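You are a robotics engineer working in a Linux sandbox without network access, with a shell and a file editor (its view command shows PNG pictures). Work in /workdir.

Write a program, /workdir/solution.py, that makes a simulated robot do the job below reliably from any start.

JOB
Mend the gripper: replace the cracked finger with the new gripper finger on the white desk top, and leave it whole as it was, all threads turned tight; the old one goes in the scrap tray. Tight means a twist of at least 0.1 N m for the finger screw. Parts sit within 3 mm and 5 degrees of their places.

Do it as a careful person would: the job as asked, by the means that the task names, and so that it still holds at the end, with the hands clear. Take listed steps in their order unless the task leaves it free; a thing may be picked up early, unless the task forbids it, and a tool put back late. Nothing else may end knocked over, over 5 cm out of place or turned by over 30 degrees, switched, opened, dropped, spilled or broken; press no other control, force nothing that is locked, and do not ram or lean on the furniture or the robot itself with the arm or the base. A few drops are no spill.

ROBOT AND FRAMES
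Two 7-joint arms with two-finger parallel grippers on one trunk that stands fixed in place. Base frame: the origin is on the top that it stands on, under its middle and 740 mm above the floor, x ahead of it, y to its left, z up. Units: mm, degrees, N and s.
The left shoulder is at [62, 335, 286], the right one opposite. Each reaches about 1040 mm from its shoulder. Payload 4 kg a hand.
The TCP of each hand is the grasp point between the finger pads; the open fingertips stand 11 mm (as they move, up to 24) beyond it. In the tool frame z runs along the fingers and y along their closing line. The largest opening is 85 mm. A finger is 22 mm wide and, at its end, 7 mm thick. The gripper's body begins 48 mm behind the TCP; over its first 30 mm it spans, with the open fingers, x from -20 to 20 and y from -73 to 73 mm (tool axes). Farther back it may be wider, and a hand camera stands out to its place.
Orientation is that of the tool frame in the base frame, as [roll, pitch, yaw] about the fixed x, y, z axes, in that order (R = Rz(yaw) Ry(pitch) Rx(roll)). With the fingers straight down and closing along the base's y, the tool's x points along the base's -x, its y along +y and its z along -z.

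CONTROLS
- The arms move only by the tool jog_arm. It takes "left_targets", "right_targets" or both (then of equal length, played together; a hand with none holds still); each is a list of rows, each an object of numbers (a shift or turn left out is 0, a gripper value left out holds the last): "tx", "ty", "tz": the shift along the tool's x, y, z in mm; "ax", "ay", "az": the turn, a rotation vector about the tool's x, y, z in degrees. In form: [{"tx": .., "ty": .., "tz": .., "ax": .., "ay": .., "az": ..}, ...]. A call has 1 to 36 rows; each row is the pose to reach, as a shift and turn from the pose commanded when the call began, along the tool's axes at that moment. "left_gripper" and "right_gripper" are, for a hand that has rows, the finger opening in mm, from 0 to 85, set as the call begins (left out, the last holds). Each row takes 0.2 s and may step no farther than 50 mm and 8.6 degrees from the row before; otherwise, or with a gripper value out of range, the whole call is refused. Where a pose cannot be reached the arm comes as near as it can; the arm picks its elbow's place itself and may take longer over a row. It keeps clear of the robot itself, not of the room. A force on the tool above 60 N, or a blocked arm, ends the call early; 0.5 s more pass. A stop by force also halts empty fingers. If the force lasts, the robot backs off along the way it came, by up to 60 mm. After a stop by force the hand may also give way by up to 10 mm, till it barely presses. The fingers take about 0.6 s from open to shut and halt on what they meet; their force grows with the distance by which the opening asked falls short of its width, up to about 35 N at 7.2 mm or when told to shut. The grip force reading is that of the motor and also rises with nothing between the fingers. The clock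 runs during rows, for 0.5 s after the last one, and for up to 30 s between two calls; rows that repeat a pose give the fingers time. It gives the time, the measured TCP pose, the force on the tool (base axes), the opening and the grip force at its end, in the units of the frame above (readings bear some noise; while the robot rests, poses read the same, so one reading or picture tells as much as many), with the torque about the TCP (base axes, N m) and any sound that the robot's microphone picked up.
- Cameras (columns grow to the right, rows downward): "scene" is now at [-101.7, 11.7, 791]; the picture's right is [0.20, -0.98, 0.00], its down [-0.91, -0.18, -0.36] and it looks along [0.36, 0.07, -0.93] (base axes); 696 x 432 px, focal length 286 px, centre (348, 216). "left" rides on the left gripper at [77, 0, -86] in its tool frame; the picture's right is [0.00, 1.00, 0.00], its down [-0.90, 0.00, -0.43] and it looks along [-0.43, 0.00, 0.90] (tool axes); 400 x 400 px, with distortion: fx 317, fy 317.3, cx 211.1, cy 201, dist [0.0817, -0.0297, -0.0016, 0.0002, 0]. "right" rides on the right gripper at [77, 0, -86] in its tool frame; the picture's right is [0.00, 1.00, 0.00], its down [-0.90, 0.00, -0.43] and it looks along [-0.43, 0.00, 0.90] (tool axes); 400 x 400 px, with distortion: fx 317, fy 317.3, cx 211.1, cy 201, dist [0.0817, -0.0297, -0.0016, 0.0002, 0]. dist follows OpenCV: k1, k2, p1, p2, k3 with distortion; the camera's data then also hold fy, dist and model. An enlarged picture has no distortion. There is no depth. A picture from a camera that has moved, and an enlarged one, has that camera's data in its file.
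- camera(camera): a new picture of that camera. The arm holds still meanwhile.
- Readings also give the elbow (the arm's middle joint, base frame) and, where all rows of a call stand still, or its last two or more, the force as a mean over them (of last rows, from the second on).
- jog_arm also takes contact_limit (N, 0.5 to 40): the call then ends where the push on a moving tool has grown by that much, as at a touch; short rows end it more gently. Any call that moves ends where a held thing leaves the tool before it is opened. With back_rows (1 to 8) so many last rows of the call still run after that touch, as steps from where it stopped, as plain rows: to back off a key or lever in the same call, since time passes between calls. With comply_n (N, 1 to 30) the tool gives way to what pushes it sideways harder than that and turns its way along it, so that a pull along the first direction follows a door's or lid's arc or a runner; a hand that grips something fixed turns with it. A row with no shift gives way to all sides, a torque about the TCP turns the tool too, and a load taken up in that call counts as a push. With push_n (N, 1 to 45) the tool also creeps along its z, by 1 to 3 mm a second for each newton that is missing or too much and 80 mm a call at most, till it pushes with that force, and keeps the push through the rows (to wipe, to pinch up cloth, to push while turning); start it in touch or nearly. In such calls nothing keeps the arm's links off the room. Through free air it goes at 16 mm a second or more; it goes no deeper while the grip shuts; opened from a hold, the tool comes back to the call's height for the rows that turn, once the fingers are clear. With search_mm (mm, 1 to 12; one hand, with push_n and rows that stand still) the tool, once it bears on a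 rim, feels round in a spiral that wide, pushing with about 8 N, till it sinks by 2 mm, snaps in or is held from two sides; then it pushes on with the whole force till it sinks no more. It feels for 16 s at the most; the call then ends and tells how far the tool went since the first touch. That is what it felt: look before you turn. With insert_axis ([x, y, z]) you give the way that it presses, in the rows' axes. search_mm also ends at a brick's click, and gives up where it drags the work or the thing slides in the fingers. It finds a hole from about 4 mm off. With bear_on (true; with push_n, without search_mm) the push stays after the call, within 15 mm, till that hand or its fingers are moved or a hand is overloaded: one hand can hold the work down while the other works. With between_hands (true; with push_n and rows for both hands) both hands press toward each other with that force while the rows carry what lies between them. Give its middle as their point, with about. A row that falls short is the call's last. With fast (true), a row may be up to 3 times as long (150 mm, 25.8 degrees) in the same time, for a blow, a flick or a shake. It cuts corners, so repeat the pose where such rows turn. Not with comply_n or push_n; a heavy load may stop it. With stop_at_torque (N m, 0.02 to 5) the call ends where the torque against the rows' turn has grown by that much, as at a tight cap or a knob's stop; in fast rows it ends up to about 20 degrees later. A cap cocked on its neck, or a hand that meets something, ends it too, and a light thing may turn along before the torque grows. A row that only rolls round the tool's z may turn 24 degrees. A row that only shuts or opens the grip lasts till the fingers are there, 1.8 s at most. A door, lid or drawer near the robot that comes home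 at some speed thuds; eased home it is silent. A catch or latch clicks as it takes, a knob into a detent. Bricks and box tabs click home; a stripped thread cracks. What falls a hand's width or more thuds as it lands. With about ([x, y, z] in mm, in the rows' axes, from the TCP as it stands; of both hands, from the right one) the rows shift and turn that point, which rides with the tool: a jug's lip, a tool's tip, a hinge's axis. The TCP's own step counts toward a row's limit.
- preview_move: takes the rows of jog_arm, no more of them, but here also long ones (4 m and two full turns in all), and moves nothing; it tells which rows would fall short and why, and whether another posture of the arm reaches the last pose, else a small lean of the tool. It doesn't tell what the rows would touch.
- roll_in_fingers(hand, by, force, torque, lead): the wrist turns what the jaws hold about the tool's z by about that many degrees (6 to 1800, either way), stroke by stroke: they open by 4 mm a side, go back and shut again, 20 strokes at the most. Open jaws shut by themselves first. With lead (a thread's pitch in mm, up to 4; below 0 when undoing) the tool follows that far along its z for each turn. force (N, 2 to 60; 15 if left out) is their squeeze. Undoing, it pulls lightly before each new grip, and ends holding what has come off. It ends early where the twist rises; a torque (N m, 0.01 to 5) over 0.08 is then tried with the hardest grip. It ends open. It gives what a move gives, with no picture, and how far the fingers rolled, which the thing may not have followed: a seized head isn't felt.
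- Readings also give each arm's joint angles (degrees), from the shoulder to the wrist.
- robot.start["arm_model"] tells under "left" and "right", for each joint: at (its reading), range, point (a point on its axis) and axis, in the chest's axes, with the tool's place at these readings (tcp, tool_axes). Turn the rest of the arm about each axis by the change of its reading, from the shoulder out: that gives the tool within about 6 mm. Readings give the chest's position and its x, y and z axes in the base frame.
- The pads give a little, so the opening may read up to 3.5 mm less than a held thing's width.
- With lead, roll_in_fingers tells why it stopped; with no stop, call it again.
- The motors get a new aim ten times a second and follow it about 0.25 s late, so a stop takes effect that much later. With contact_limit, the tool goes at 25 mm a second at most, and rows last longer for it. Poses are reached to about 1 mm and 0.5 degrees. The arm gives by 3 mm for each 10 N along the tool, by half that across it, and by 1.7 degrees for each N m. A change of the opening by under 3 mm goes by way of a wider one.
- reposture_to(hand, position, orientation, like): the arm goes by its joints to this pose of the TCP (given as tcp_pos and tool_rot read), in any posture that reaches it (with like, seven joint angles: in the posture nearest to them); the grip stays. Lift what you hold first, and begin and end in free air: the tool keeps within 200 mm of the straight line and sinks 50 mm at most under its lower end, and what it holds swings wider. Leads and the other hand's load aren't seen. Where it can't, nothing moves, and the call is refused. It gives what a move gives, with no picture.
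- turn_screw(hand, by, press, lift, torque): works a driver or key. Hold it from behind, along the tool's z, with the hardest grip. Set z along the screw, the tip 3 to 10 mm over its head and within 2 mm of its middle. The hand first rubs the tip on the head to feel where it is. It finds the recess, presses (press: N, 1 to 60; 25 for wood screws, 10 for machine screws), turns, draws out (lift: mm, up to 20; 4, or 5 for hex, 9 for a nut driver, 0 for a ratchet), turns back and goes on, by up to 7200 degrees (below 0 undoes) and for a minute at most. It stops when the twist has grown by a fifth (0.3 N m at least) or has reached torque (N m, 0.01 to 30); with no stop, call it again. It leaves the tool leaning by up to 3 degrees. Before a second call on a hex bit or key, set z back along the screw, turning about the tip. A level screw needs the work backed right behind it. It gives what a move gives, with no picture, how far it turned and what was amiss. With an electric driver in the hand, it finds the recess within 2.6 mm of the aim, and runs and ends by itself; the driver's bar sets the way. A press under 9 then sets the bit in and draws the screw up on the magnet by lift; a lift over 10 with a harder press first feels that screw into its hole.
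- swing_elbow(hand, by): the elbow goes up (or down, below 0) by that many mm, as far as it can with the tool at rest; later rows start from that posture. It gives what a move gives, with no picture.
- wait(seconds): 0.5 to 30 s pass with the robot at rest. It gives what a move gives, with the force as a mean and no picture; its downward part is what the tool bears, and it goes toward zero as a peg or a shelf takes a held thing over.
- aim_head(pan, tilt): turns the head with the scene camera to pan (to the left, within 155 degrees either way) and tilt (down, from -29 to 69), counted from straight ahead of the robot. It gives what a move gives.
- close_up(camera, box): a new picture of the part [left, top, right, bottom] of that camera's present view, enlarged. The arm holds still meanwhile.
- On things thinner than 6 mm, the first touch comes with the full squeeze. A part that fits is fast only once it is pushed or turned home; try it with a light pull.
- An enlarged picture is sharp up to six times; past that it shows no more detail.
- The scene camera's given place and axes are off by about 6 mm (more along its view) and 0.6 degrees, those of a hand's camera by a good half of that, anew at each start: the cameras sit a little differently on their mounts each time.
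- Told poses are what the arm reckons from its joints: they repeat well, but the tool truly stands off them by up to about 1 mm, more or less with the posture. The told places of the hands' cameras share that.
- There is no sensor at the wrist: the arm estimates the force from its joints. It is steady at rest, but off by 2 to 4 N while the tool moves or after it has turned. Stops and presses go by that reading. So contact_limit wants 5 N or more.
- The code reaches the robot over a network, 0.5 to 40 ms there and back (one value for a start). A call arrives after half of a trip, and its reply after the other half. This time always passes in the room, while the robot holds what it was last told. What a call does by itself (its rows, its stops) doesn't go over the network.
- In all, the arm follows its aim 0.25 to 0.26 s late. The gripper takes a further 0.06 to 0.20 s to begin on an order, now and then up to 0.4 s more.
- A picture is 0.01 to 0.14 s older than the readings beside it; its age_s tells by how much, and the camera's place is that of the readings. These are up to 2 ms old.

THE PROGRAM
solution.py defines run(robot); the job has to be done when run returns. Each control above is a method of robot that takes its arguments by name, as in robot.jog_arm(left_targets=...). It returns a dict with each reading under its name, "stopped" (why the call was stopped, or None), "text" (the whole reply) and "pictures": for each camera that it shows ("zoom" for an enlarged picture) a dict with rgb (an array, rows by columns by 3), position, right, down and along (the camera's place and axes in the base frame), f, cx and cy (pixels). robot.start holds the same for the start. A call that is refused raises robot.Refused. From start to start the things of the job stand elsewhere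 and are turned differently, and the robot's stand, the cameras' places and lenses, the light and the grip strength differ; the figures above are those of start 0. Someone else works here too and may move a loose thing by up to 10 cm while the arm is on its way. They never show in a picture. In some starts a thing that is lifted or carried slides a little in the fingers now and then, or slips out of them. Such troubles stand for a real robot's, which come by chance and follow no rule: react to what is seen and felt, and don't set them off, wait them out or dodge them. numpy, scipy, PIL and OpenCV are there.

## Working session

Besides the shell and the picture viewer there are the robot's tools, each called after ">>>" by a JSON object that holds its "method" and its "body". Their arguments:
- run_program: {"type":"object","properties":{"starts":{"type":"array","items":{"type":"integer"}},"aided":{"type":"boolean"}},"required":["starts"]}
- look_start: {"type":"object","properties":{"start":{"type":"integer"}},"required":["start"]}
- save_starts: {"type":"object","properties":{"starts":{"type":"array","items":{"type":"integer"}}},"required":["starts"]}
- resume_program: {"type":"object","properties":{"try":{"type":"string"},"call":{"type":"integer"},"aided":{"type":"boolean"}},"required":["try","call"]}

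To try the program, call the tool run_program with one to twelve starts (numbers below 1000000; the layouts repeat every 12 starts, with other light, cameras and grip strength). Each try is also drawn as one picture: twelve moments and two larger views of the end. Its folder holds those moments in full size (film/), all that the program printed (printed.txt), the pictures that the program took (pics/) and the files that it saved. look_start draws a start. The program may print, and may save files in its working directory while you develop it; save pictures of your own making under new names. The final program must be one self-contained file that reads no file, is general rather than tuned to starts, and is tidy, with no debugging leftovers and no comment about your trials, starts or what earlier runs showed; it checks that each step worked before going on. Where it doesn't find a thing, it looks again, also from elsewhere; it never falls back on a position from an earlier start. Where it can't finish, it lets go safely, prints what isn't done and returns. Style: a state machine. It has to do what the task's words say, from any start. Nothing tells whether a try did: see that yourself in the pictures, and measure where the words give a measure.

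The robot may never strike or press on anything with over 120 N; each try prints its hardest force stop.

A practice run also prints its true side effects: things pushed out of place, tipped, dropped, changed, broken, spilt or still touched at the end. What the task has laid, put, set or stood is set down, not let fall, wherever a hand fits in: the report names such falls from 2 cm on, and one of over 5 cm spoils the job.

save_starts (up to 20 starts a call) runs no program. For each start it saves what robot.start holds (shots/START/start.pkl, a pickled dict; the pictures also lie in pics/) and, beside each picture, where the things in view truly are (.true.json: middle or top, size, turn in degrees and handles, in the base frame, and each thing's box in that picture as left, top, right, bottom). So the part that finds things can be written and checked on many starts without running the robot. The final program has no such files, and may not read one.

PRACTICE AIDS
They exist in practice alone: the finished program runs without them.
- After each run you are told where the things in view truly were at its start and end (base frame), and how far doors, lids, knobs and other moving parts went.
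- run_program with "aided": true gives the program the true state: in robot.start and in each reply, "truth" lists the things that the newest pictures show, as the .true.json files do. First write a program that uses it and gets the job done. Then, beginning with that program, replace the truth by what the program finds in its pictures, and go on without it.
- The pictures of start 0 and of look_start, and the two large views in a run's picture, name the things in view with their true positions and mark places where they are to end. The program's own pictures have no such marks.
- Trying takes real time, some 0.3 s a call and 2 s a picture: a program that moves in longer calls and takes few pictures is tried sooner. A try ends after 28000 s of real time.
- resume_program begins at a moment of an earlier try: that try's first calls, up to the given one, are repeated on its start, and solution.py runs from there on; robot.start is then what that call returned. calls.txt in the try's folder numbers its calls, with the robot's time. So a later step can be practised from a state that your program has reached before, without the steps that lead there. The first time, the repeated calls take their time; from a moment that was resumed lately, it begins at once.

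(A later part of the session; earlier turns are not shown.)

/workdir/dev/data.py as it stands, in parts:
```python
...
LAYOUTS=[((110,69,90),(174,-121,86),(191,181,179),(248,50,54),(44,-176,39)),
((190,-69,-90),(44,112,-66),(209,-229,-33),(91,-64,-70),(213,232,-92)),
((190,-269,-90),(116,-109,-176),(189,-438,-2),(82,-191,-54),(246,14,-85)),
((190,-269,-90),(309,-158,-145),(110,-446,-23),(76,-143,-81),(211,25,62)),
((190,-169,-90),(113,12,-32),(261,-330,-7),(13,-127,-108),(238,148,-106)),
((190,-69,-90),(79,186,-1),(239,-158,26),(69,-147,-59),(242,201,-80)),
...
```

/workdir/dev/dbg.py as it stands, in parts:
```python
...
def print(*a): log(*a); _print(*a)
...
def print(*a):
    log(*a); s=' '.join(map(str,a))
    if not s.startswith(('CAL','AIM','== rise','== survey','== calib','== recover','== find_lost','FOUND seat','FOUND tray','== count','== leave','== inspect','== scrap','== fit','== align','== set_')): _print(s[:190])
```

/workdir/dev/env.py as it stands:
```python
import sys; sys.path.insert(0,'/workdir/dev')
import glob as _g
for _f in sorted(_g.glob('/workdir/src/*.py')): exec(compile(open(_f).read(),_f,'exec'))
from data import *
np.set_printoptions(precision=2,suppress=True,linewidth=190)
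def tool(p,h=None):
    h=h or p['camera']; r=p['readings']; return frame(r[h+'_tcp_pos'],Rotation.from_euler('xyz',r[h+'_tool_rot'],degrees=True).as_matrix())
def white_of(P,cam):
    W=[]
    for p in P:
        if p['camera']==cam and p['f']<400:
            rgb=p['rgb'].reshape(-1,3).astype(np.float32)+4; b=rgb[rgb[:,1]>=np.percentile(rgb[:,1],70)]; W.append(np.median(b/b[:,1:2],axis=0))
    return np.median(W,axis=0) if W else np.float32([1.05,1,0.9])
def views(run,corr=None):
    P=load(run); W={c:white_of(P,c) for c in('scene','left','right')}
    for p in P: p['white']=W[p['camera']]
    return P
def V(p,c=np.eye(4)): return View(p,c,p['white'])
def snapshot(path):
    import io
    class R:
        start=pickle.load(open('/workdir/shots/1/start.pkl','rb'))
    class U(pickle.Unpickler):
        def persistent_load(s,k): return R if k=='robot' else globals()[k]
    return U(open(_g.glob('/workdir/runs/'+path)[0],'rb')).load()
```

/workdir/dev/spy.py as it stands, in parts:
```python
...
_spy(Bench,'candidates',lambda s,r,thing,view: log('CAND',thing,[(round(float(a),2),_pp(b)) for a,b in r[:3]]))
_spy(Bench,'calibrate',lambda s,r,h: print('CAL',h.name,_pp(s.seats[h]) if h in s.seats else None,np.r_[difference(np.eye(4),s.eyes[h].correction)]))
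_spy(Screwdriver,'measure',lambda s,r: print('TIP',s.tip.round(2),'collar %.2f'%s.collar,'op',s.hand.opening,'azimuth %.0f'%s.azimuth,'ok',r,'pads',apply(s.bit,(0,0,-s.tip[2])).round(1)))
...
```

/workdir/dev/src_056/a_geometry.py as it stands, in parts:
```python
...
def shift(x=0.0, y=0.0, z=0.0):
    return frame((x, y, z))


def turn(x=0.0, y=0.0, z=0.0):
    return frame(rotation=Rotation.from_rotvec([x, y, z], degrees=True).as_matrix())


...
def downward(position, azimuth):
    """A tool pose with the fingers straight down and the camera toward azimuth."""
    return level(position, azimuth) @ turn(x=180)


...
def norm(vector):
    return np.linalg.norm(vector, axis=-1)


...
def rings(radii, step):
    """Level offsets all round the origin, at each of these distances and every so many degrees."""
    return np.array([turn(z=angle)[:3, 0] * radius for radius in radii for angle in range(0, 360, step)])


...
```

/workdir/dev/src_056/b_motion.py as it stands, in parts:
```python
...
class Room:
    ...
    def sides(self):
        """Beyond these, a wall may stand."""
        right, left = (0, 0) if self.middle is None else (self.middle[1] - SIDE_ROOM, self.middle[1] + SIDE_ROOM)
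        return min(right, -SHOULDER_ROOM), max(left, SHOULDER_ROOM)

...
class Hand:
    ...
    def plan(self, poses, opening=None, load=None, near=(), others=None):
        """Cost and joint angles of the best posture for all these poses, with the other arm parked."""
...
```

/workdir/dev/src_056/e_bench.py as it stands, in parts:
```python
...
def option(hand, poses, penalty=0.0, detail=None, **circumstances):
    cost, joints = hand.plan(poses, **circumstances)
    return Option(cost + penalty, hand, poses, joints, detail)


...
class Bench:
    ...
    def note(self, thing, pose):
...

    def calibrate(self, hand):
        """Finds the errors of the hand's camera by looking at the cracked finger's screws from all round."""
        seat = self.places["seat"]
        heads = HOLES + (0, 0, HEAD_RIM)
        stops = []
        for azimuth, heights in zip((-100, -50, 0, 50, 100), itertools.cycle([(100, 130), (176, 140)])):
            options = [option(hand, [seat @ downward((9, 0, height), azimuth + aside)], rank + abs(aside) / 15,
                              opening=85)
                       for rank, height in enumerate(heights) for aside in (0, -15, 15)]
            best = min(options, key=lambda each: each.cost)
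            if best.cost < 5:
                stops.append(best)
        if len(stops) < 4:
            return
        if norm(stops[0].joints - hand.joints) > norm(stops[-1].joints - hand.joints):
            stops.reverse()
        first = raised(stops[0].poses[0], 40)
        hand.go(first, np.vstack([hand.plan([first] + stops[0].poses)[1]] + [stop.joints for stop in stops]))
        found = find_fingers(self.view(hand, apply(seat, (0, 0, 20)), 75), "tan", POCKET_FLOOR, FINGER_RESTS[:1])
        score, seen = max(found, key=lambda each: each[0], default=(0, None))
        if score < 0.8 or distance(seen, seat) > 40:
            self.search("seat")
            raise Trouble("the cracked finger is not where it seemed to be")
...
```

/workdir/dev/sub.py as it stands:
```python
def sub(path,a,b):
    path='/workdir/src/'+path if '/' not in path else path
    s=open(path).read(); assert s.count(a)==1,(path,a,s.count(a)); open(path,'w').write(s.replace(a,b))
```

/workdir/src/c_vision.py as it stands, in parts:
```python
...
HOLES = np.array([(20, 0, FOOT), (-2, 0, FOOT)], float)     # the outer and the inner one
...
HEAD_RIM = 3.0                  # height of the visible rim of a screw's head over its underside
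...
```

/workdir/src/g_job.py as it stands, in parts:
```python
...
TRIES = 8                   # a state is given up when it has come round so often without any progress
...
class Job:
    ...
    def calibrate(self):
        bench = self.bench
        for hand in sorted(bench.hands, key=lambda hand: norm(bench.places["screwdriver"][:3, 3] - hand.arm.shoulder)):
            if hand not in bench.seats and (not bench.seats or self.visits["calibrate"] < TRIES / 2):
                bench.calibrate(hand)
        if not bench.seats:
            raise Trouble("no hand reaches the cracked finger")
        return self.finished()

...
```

```bash
cd /workdir; cat > /tmp/t2.py <<'E'
exec(open('/workdir/dev/env.py').read())
job=snapshot('056_start87/snap_0014_calibrate.pkl'); b=job.bench
base={k:v.copy() for k,v in b.places.items()}
print({k:v[:3,3] for k,v in base.items()})
for off in [(0,0),(9,6),(5,3),(14,10),(9,0),(9,12),(20,6)]:
    for k in base: b.note(k,shift(*off)@base[k])
    seat=b.places['seat']
    for hand in b.hands:
        print(off,hand.name)
        for h in (100,130,150,176,200):
            print('   ',h,' '.join('%4.1f'%min(hand.plan([seat@downward((9,0,h),az)],opening=85)[0],99) for az in range(-140,141,10)))
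E
python3 /tmp/t2.py | head -60
```

```text
{'seat': array([ 180.96, -275.26,   74.  ]), 'tray': array([206.86,  21.42,   0.  ]), 'new finger': array([ 303.72, -163.38,    0.  ]), 'screwdriver': array([  15.46, -401.44,   17.71])}
(0, 0) left
    100  3.1  2.0  3.8 99.0 99.0 99.0 99.0 99.0 99.0 99.0 99.0 99.0 99.0  2.6  1.8  3.0  3.6  3.4  2.5  1.6  2.2  2.3  2.4  2.3  2.4  2.3  2.3  1.6  1.0
    130  2.8  2.1  4.0 99.0 99.0 99.0 99.0 99.0 99.0 99.0 99.0 99.0 99.0  2.8  1.6  2.6  3.3  3.1  2.2  1.0  0.2  0.1  0.1  0.3  0.5  0.6  0.6  0.5  0.4
    150  3.3  2.2  4.1 99.0 99.0 99.0 99.0 99.0 99.0 99.0 99.0 99.0 99.0  2.8  2.0  3.2  3.9  3.7  2.7  1.4  0.4  0.1  0.2  0.4  0.6  0.8  0.7  0.6  0.4
    176  3.3  2.3  4.2 99.0 99.0 99.0 99.0 99.0 99.0 99.0 99.0 99.0 99.0  3.0  1.9  3.1  3.8  3.6  2.6  1.3  0.4  0.2  0.3  0.5  0.7  0.8  0.7  0.6  0.5
    200  3.2  2.5  4.4 99.0 99.0 99.0 99.0 99.0 99.0 99.0 99.0 99.0 99.0  3.1  1.9  3.1  3.7  3.5  2.6  1.4  0.5  0.3  0.4  0.6  0.9  1.0  1.0  0.8  0.6
(0, 0) right
    100 99.0 99.0 99.0 99.0 99.0 99.0 99.0 99.0 99.0 99.0 99.0 99.0 99.0 99.0 99.0 99.0 99.0 99.0 99.0 99.0 99.0 99.0 99.0 99.0 99.0 99.0 99.0 99.0 99.0
    130 99.0 99.0 99.0 99.0 99.0 99.0 99.0 99.0 99.0 99.0 99.0 99.0 99.0 99.0 99.0 99.0 99.0 99.0 99.0 99.0 99.0 99.0 99.0 99.0 99.0 99.0 99.0 99.0 99.0
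    150  3.7  2.5  1.5  2.0  4.9 99.0 99.0 99.0 99.0 99.0 99.0  3.3  1.4  1.9  3.0  4.3  4.9  4.7  3.7  2.4  1.4  1.1  1.1  1.2  1.2  1.3  1.3  1.2  1.1
    176  3.0  1.8  0.9  0.8  1.7  3.9 99.0 99.0 99.0  5.1  2.8  1.1  0.7  1.3  2.4  3.5  4.2  4.0  3.0  1.8  0.8  0.6  0.6  0.6  0.6  0.6  0.6  0.6  0.6
    200  2.6  1.4  0.6  0.5  0.6  1.0  1.7  2.5  2.2  1.3  0.8  0.6  0.5  0.9  2.0  3.1  3.7  3.5  2.6  1.4  0.5  0.3  0.3  0.3  0.3  0.3  0.3  0.3  0.3
(9, 6) left
    100  1.5  1.9  2.4  2.9  4.0 99.0 99.0 99.0 99.0 99.0 99.0  3.7  2.4  1.0  0.3  0.9  1.3  1.3  0.9  1.6  2.2  2.3  2.4  2.3  2.4  2.3  2.3  1.6  1.0
    130  1.3  0.7  1.7  3.0 99.0 99.0 99.0 99.0 99.0 99.0 99.0  3.9  2.5  1.1  0.3  0.8  1.2  1.1  0.7  0.2  0.1  0.1  0.1  0.1  0.1  0.1  0.1  0.1  0.2
    150  1.6  0.8  1.7  3.1 99.0 99.0 99.0 99.0 99.0 99.0 99.0  3.9  2.6  1.1  0.5  1.1  1.5  1.4  0.9  0.3  0.1  0.1  0.1  0.1  0.1  0.1  0.1  0.1  0.2
    176  1.6  0.9  1.8  3.2 99.0 99.0 99.0 99.0 99.0 99.0 99.0  4.0  2.7  1.2  0.5  1.1  1.5  1.4  0.9  0.3  0.2  0.2  0.2  0.2  0.2  0.2  0.2  0.2  0.3
    200  1.7  1.0  1.9  3.3 99.0 99.0 99.0 99.0 99.0 99.0 99.0  4.2  2.8  1.4  0.5  1.1  1.5  1.4  0.9  0.4  0.3  0.3  0.3  0.3  0.3  0.3  0.3  0.3  0.4
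(9, 6) right
    100 99.0 99.0 99.0 99.0 99.0 99.0 99.0 99.0 99.0 99.0 99.0 99.0 99.0 99.0 99.0 99.0 99.0 99.0 99.0 99.0 99.0 99.0 99.0 99.0 99.0 99.0 99.0 99.0 99.0
    130  2.2  1.8  1.7  2.0  4.3 99.0 99.0 99.0 99.0 99.0 99.0  3.5  1.8  1.7  1.9  2.3  2.7  2.6  2.2  1.7  1.6  1.6  1.6  1.6  1.6  1.6  1.6  1.6  1.6
    150  1.8  1.3  1.1  1.2  2.8 99.0 99.0 99.0 99.0 99.0  5.0  2.1  1.1  1.1  1.4  2.0  2.4  2.3  1.8  1.2  1.0  1.0  1.0  1.0  1.0  1.0  1.0  1.0  1.0
    176  1.3  0.7  0.6  0.7  0.9  2.3  4.1  5.5  5.2  3.6  1.8  0.8  0.7  0.6  0.9  1.4  1.8  1.8  1.3  0.7  0.5  0.5  0.5  0.5  0.5  0.5  0.5  0.5  0.5
    200  1.0  0.5  0.4  0.5  0.6  0.8  1.2  1.8  1.6  1.0  0.8  0.5  0.4  0.4  0.6  1.1  1.5  1.4  1.0  0.4  0.3  0.3  0.3  0.3  0.3  0.3  0.3  0.3  0.3
(5, 3) left
    100  2.1  1.9  2.5 99.0 99.0 99.0 99.0 99.0 99.0 99.0 99.0 99.0  3.4  1.7  0.9  1.7  2.3  2.1  1.4  1.6  2.2  2.3  2.4  2.3  2.4  2.3  2.3  1.6  1.0
    130  1.9  1.3  2.6 99.0 99.0 99.0 99.0 99.0 99.0 99.0 99.0 99.0  3.6  1.8  0.7  1.5  2.0  1.9  1.2  0.5  0.1  0.1  0.1  0.1  0.1  0.2  0.2  0.2  0.2
    150  2.2  1.3  2.7 99.0 99.0 99.0 99.0 99.0 99.0 99.0 99.0 99.0  3.6  1.8  1.0  1.9  2.5  2.3  1.6  0.7  0.1  0.1  0.1  0.1  0.2  0.3  0.3  0.2  0.2
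    176  2.2  1.4  2.8 99.0 99.0 99.0 99.0 99.0 99.0 99.0 99.0 99.0  3.7  1.9  1.0  1.9  2.4  2.3  1.6  0.7  0.2  0.2  0.2  0.2  0.3  0.3  0.3  0.3  0.3
    200  2.3  1.5  2.9 99.0 99.0 99.0 99.0 99.0 99.0 99.0 99.0 99.0  3.9  2.1  1.0  1.9  2.4  2.2  1.6  0.7  0.3  0.3  0.3  0.3  0.4  0.5  0.5  0.4  0.4
(5, 3) right
    100 99.0 99.0 99.0 99.0 99.0 99.0 99.0 99.0 99.0 99.0 99.0 99.0 99.0 99.0 99.0 99.0 99.0 99.0 99.0 99.0 99.0 99.0 99.0 99.0 99.0 99.0 99.0 99.0 99.0
    130 99.0 99.0 99.0 99.0 99.0 99.0 99.0 99.0 99.0 99.0 99.0 99.0 99.0 99.0 99.0 99.0 99.0 99.0 99.0 99.0 99.0 99.0 99.0 99.0 99.0 99.0 99.0 99.0 99.0
    150  2.6  1.7  1.2  1.5  3.7 99.0 99.0 99.0 99.0 99.0 99.0  2.6  1.2  1.3  2.0  2.9  3.4  3.3  2.5  1.6  1.1  1.1  1.1  1.1  1.1  1.1  1.1  1.1  1.1
    176  1.9  1.1  0.7  0.7  1.2  3.0  5.0 99.0 99.0  4.3  2.2  0.9  0.7  0.8  1.4  2.3  2.8  2.6  1.9  1.1  0.6  0.5  0.5  0.5  0.5  0.5  0.5  0.5  0.5
    200  1.6  0.8  0.4  0.5  0.6  0.8  1.4  2.1  1.8  1.1  0.8  0.6  0.5  0.5  1.1  1.9  2.4  2.3  1.6  0.8  0.3  0.3  0.3  0.3  0.3  0.3  0.3  0.3  0.3
(14, 10) left
    100  1.5  1.9  2.4  2.4  2.5  3.9 99.0 99.0 99.0 99.0  3.5  2.3  1.4  0.4  0.0  0.3  0.5  0.5  0.9  1.6  2.2  2.3  2.4  2.3  2.4  2.3  2.3  1.6  1.0
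    130  0.9  0.4  0.8  1.7  2.6 99.0 99.0 99.0 99.0 99.0  4.0  2.5  1.5  0.5  0.1  0.2  0.4  0.4  0.2  0.1  0.1  0.1  0.1  0.1  0.1  0.1  0.1  0.1  0.2
    150  1.0  0.5  0.8  1.7  2.6 99.0 99.0 99.0 99.0 99.0  3.8  2.5  1.5  0.5  0.1  0.4  0.6  0.6  0.3  0.1  0.1  0.1  0.1  0.1  0.1  0.1  0.1  0.1  0.2
    176  1.1  0.6  0.9  1.8  2.7 99.0 99.0 99.0 99.0 99.0  4.1  2.6  1.6  0.6  0.2  0.4  0.6  0.6  0.4  0.2  0.2  0.2  0.2  0.2  0.2  0.2  0.2  0.2  0.3
    200  1.2  0.7  1.0  2.0  2.9 99.0 99.0 99.0 99.0 99.0  4.1  2.7  1.7  0.7  0.3  0.5  0.7  0.7  0.4  0.3  0.3  0.3  0.3  0.3  0.3  0.3  0.3  0.3  0.4
(14, 10) right
    100 99.0 99.0 99.0 99.0 99.0 99.0 99.0 99.0 99.0 99.0 99.0 99.0 99.0 99.0 99.0 99.0 99.0 99.0 99.0 99.0 99.0 99.0 99.0 99.0 99.0 99.0 99.0 99.0 99.0
    130  1.6  1.5  1.6  1.6  3.0 99.0 99.0 99.0 99.0 99.0  5.8  2.7  1.6  1.6  1.5  1.6  1.8  1.8  1.6  1.5  1.5  1.5  1.5  1.5  1.5  1.5  1.5  1.5  1.5
    150  1.2  1.0  1.0  1.1  1.8  4.3 99.0 99.0 99.0 99.0  3.9  1.6  1.1  1.0  1.0  1.2  1.5  1.4  1.2  0.9  0.9  0.9  0.9  0.9  0.9  0.9  0.9  0.9  0.9
    176  0.7  0.5  0.6  0.6  0.8  1.6  3.0  4.3  4.2  2.8  1.4  0.7  0.6  0.6  0.5  0.7  1.0  0.9  0.7  0.5  0.5  0.5  0.5  0.5  0.5  0.5  0.5  0.5  0.5
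    200  0.5  0.3  0.4  0.4  0.6  0.8  1.0  1.5  1.4  0.9  0.7  0.5  0.4  0.4  0.3  0.5  0.7  0.7  0.4  0.3  0.3  0.3  0.3  0.3  0.3  0.3  0.3  0.3  0.3
(9, 0) left
    100  1.5  1.9  2.4  3.7 99.0 99.0 99.0 99.0 99.0 99.0 99.0  4.0  2.5  1.0  0.7  1.4  1.8  1.5  0.9  1.6  2.2  2.3  2.4  2.3  2.4  2.3  2.3  1.6  1.0
    130  1.4  1.2  2.4  3.9 99.0 99.0 99.0 99.0 99.0 99.0 99.0 99.0  2.6  1.1  0.6  1.2  1.5  1.3  0.8  0.2  0.1  0.1  0.1  0.1  0.1  0.1  0.1  0.1  0.2
    150  1.7  1.2  2.4  3.9 99.0 99.0 99.0 99.0 99.0 99.0 99.0 99.0  2.7  1.2  0.8  1.6  1.9  1.7  1.0  0.3  0.1  0.1  0.1  0.1  0.1  0.2  0.2  0.2  0.2
    176  1.7  1.3  2.5  4.1 99.0 99.0 99.0 99.0 99.0 99.0 99.0 99.0  2.8  1.3  0.8  1.5  1.9  1.7  1.0  0.4  0.2  0.2  0.2  0.2  0.2  0.2  0.2  0.2  0.3
    200  1.8  1.5  2.7  4.3 99.0 99.0 99.0 99.0 99.0 99.0 99.0 99.0  3.0  1.4  0.9  1.6  1.9  1.7  1.1  0.5  0.3  0.3  0.3  0.3  0.3  0.4  0.4  0.4  0.4
(9, 0) right
    100 99.0 99.0 99.0 99.0 99.0 99.0 99.0 99.0 99.0 99.0 99.0 99.0 99.0 99.0 99.0 99.0 99.0 99.0 99.0 99.0 99.0 99.0 99.0 99.0 99.0 99.0 99.0 99.0 99.0
    130  2.3  1.8  1.8  2.6  5.6 99.0 99.0 99.0 99.0 99.0 99.0  3.2  1.9  1.8  2.2  2.8  3.1  2.9  2.3  1.8  1.6  1.6  1.6  1.6  1.7  1.7  1.7  1.6  1.6
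    150  2.0  1.3  1.1  1.5  3.7 99.0 99.0 99.0 99.0 99.0  4.6  1.9  1.2  1.2  1.8  2.5  2.8  2.6  1.9  1.2  1.0  1.0  1.0  1.0  1.0  1.0  1.0  1.0  1.0
    176  1.4  0.8  0.7  0.7  1.3  2.9  4.9 99.0  5.3  3.5  1.7  0.8  0.7  0.7  1.2  1.9  2.2  2.0  1.4  0.7  0.5  0.5  0.5  0.5  0.5  0.5  0.5  0.5  0.5Exception ignored on flushing sys.stdout:
BrokenPipeError: [Errno 32] Broken pipe
```

```bash
cd /workdir; cat > /tmp/fix2.py <<'E'
import sys; sys.path.insert(0,'/workdir/dev')
from sub import sub
sub('e_bench.py','''    def calibrate(self, hand):
        """Finds the errors of the hand's camera by looking at the cracked finger's screws from all round."""
        seat = self.places["seat"]
        heads = HOLES + (0, 0, HEAD_RIM)
        stops = []
        for azimuth, heights in zip((-100, -50, 0, 50, 100), itertools.cycle([(100, 130), (176, 140)])):
            options = [option(hand, [seat @ downward((9, 0, height), azimuth + aside)], rank + abs(aside) / 15,
                              opening=85)
                       for rank, height in enumerate(heights) for aside in (0, -15, 15)]
            best = min(options, key=lambda each: each.cost)
            if best.cost < 5:
                stops.append(best)
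        if len(stops) < 4:
            return
''','''    def seat_views(self, hand):
        """Places all round the seat from which the hand can look at it, low and high ones in turn."""
        for azimuth, heights in zip((-100, -50, 0, 50, 100), itertools.cycle([(100, 130, 176), (176, 140, 200)])):
            options = [option(hand, [self.places["seat"] @ downward((9, 0, height), azimuth + aside)],
                              rank + abs(aside) / 15, opening=85)
                       for rank, height in enumerate(heights) for aside in (0, -15, 15, -24, 24)]
            best = min(options, key=lambda each: each.cost)
            if best.cost < 6:
                yield best

    def calibrate(self, hand, fewest):
        """Finds the errors of the hand's camera by looking at the cracked finger's screws from so many sides."""
        seat, heads, stops = self.places["seat"], HOLES + (0, 0, HEAD_RIM), list(self.seat_views(hand))
        if len(stops) < fewest:
            return
''')
sub('g_job.py','''        for hand in sorted(bench.hands, key=lambda hand: norm(bench.places["screwdriver"][:3, 3] - hand.arm.shoulder)):
            if hand not in bench.seats and (not bench.seats or self.visits["calibrate"] < TRIES / 2):
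                bench.calibrate(hand)
''','''        hands = sorted(bench.hands, key=lambda hand: norm(bench.places["screwdriver"][:3, 3] - hand.arm.shoulder))
        for fewest, hand in itertools.product((4, 3), hands):
            if hand not in bench.seats and (not bench.seats or self.visits["calibrate"] < TRIES / 2):
                bench.calibrate(hand, fewest)
''')
sub('/workdir/dev/spy.py',"lambda s,r,h: print('CAL'","lambda s,r,h,n: print('CAL',n")
E
python3 /tmp/fix2.py
cat > /tmp/t3.py <<'E'
exec(open('/workdir/dev/env.py').read())
import sys
for st in range(84,96):
    job=snapshot(f'056_start{st}/snap_*_calibrate.pkl'); b=job.bench
    base={k:v.copy() for k,v in b.places.items()}
    true=np.array(LAYOUTS[st%12][0][:2]); e=true-base['seat'][:2,3]
    out=[]
    for off in [(0,0)]+[tuple(r[:2]) for r in rings([18],60)]:
        for k in base: b.note(k,shift(*(e+off))@base[k])
        out.append('/'.join(str(len(list(b.seat_views(h)))) for h in b.hands))
    print(st,st%12,e.round(0),out)
E
python3 /tmp/t3.py
```

```text
84 0 [3. 1.] ['5/5', '5/5', '5/5', '5/5', '5/5', '5/5', '5/5']
85 1 [-5. -6.] ['5/5', '5/5', '5/5', '5/5', '5/5', '5/5', '5/5']
86 2 [ 10. -16.] ['5/5', '5/5', '5/5', '4/5', '4/5', '3/5', '5/5']
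87 3 [9. 6.] ['5/5', '5/5', '5/5', '4/5', '4/5', '3/5', '5/5']
88 4 [-2.  0.] ['5/5', '5/5', '5/5', '5/5', '5/5', '5/5', '5/5']
89 5 [8. 5.] ['5/5', '5/5', '5/5', '5/5', '5/5', '5/5', '5/5']
90 6 [6. 4.] ['5/5', '5/5', '5/5', '5/5', '5/5', '5/5', '5/5']
91 7 [ 1. -8.] ['5/5', '5/5', '5/5', '5/5', '5/5', '5/5', '5/5']
92 8 [ 2. -5.] ['5/5', '5/5', '5/5', '5/5', '5/5', '5/5', '5/5']
93 9 [-3.  4.] ['5/5', '5/5', '5/5', '5/5', '5/5', '5/5', '5/5']
94 10 [3. 4.] ['5/5', '5/5', '5/5', '5/5', '5/5', '5/5', '5/5']
95 11 [11. -6.] ['5/5', '5/5', '5/5', '5/5', '5/5', '5/5', '5/5']
```

```bash
cd /workdir; sed -i 's/if best.cost < 6:/if best.cost < 5:/' src/e_bench.py; python3 /tmp/t3.py | sed -n 3,4p; dev/mkdev.sh -
```

```text
86 2 [ 10. -16.] ['4/5', '5/5', '5/5', '4/5', '4/5', '3/5', '5/5']
87 3 [9. 6.] ['4/5', '5/5', '5/5', '4/5', '4/5', '3/5', '5/5']
```

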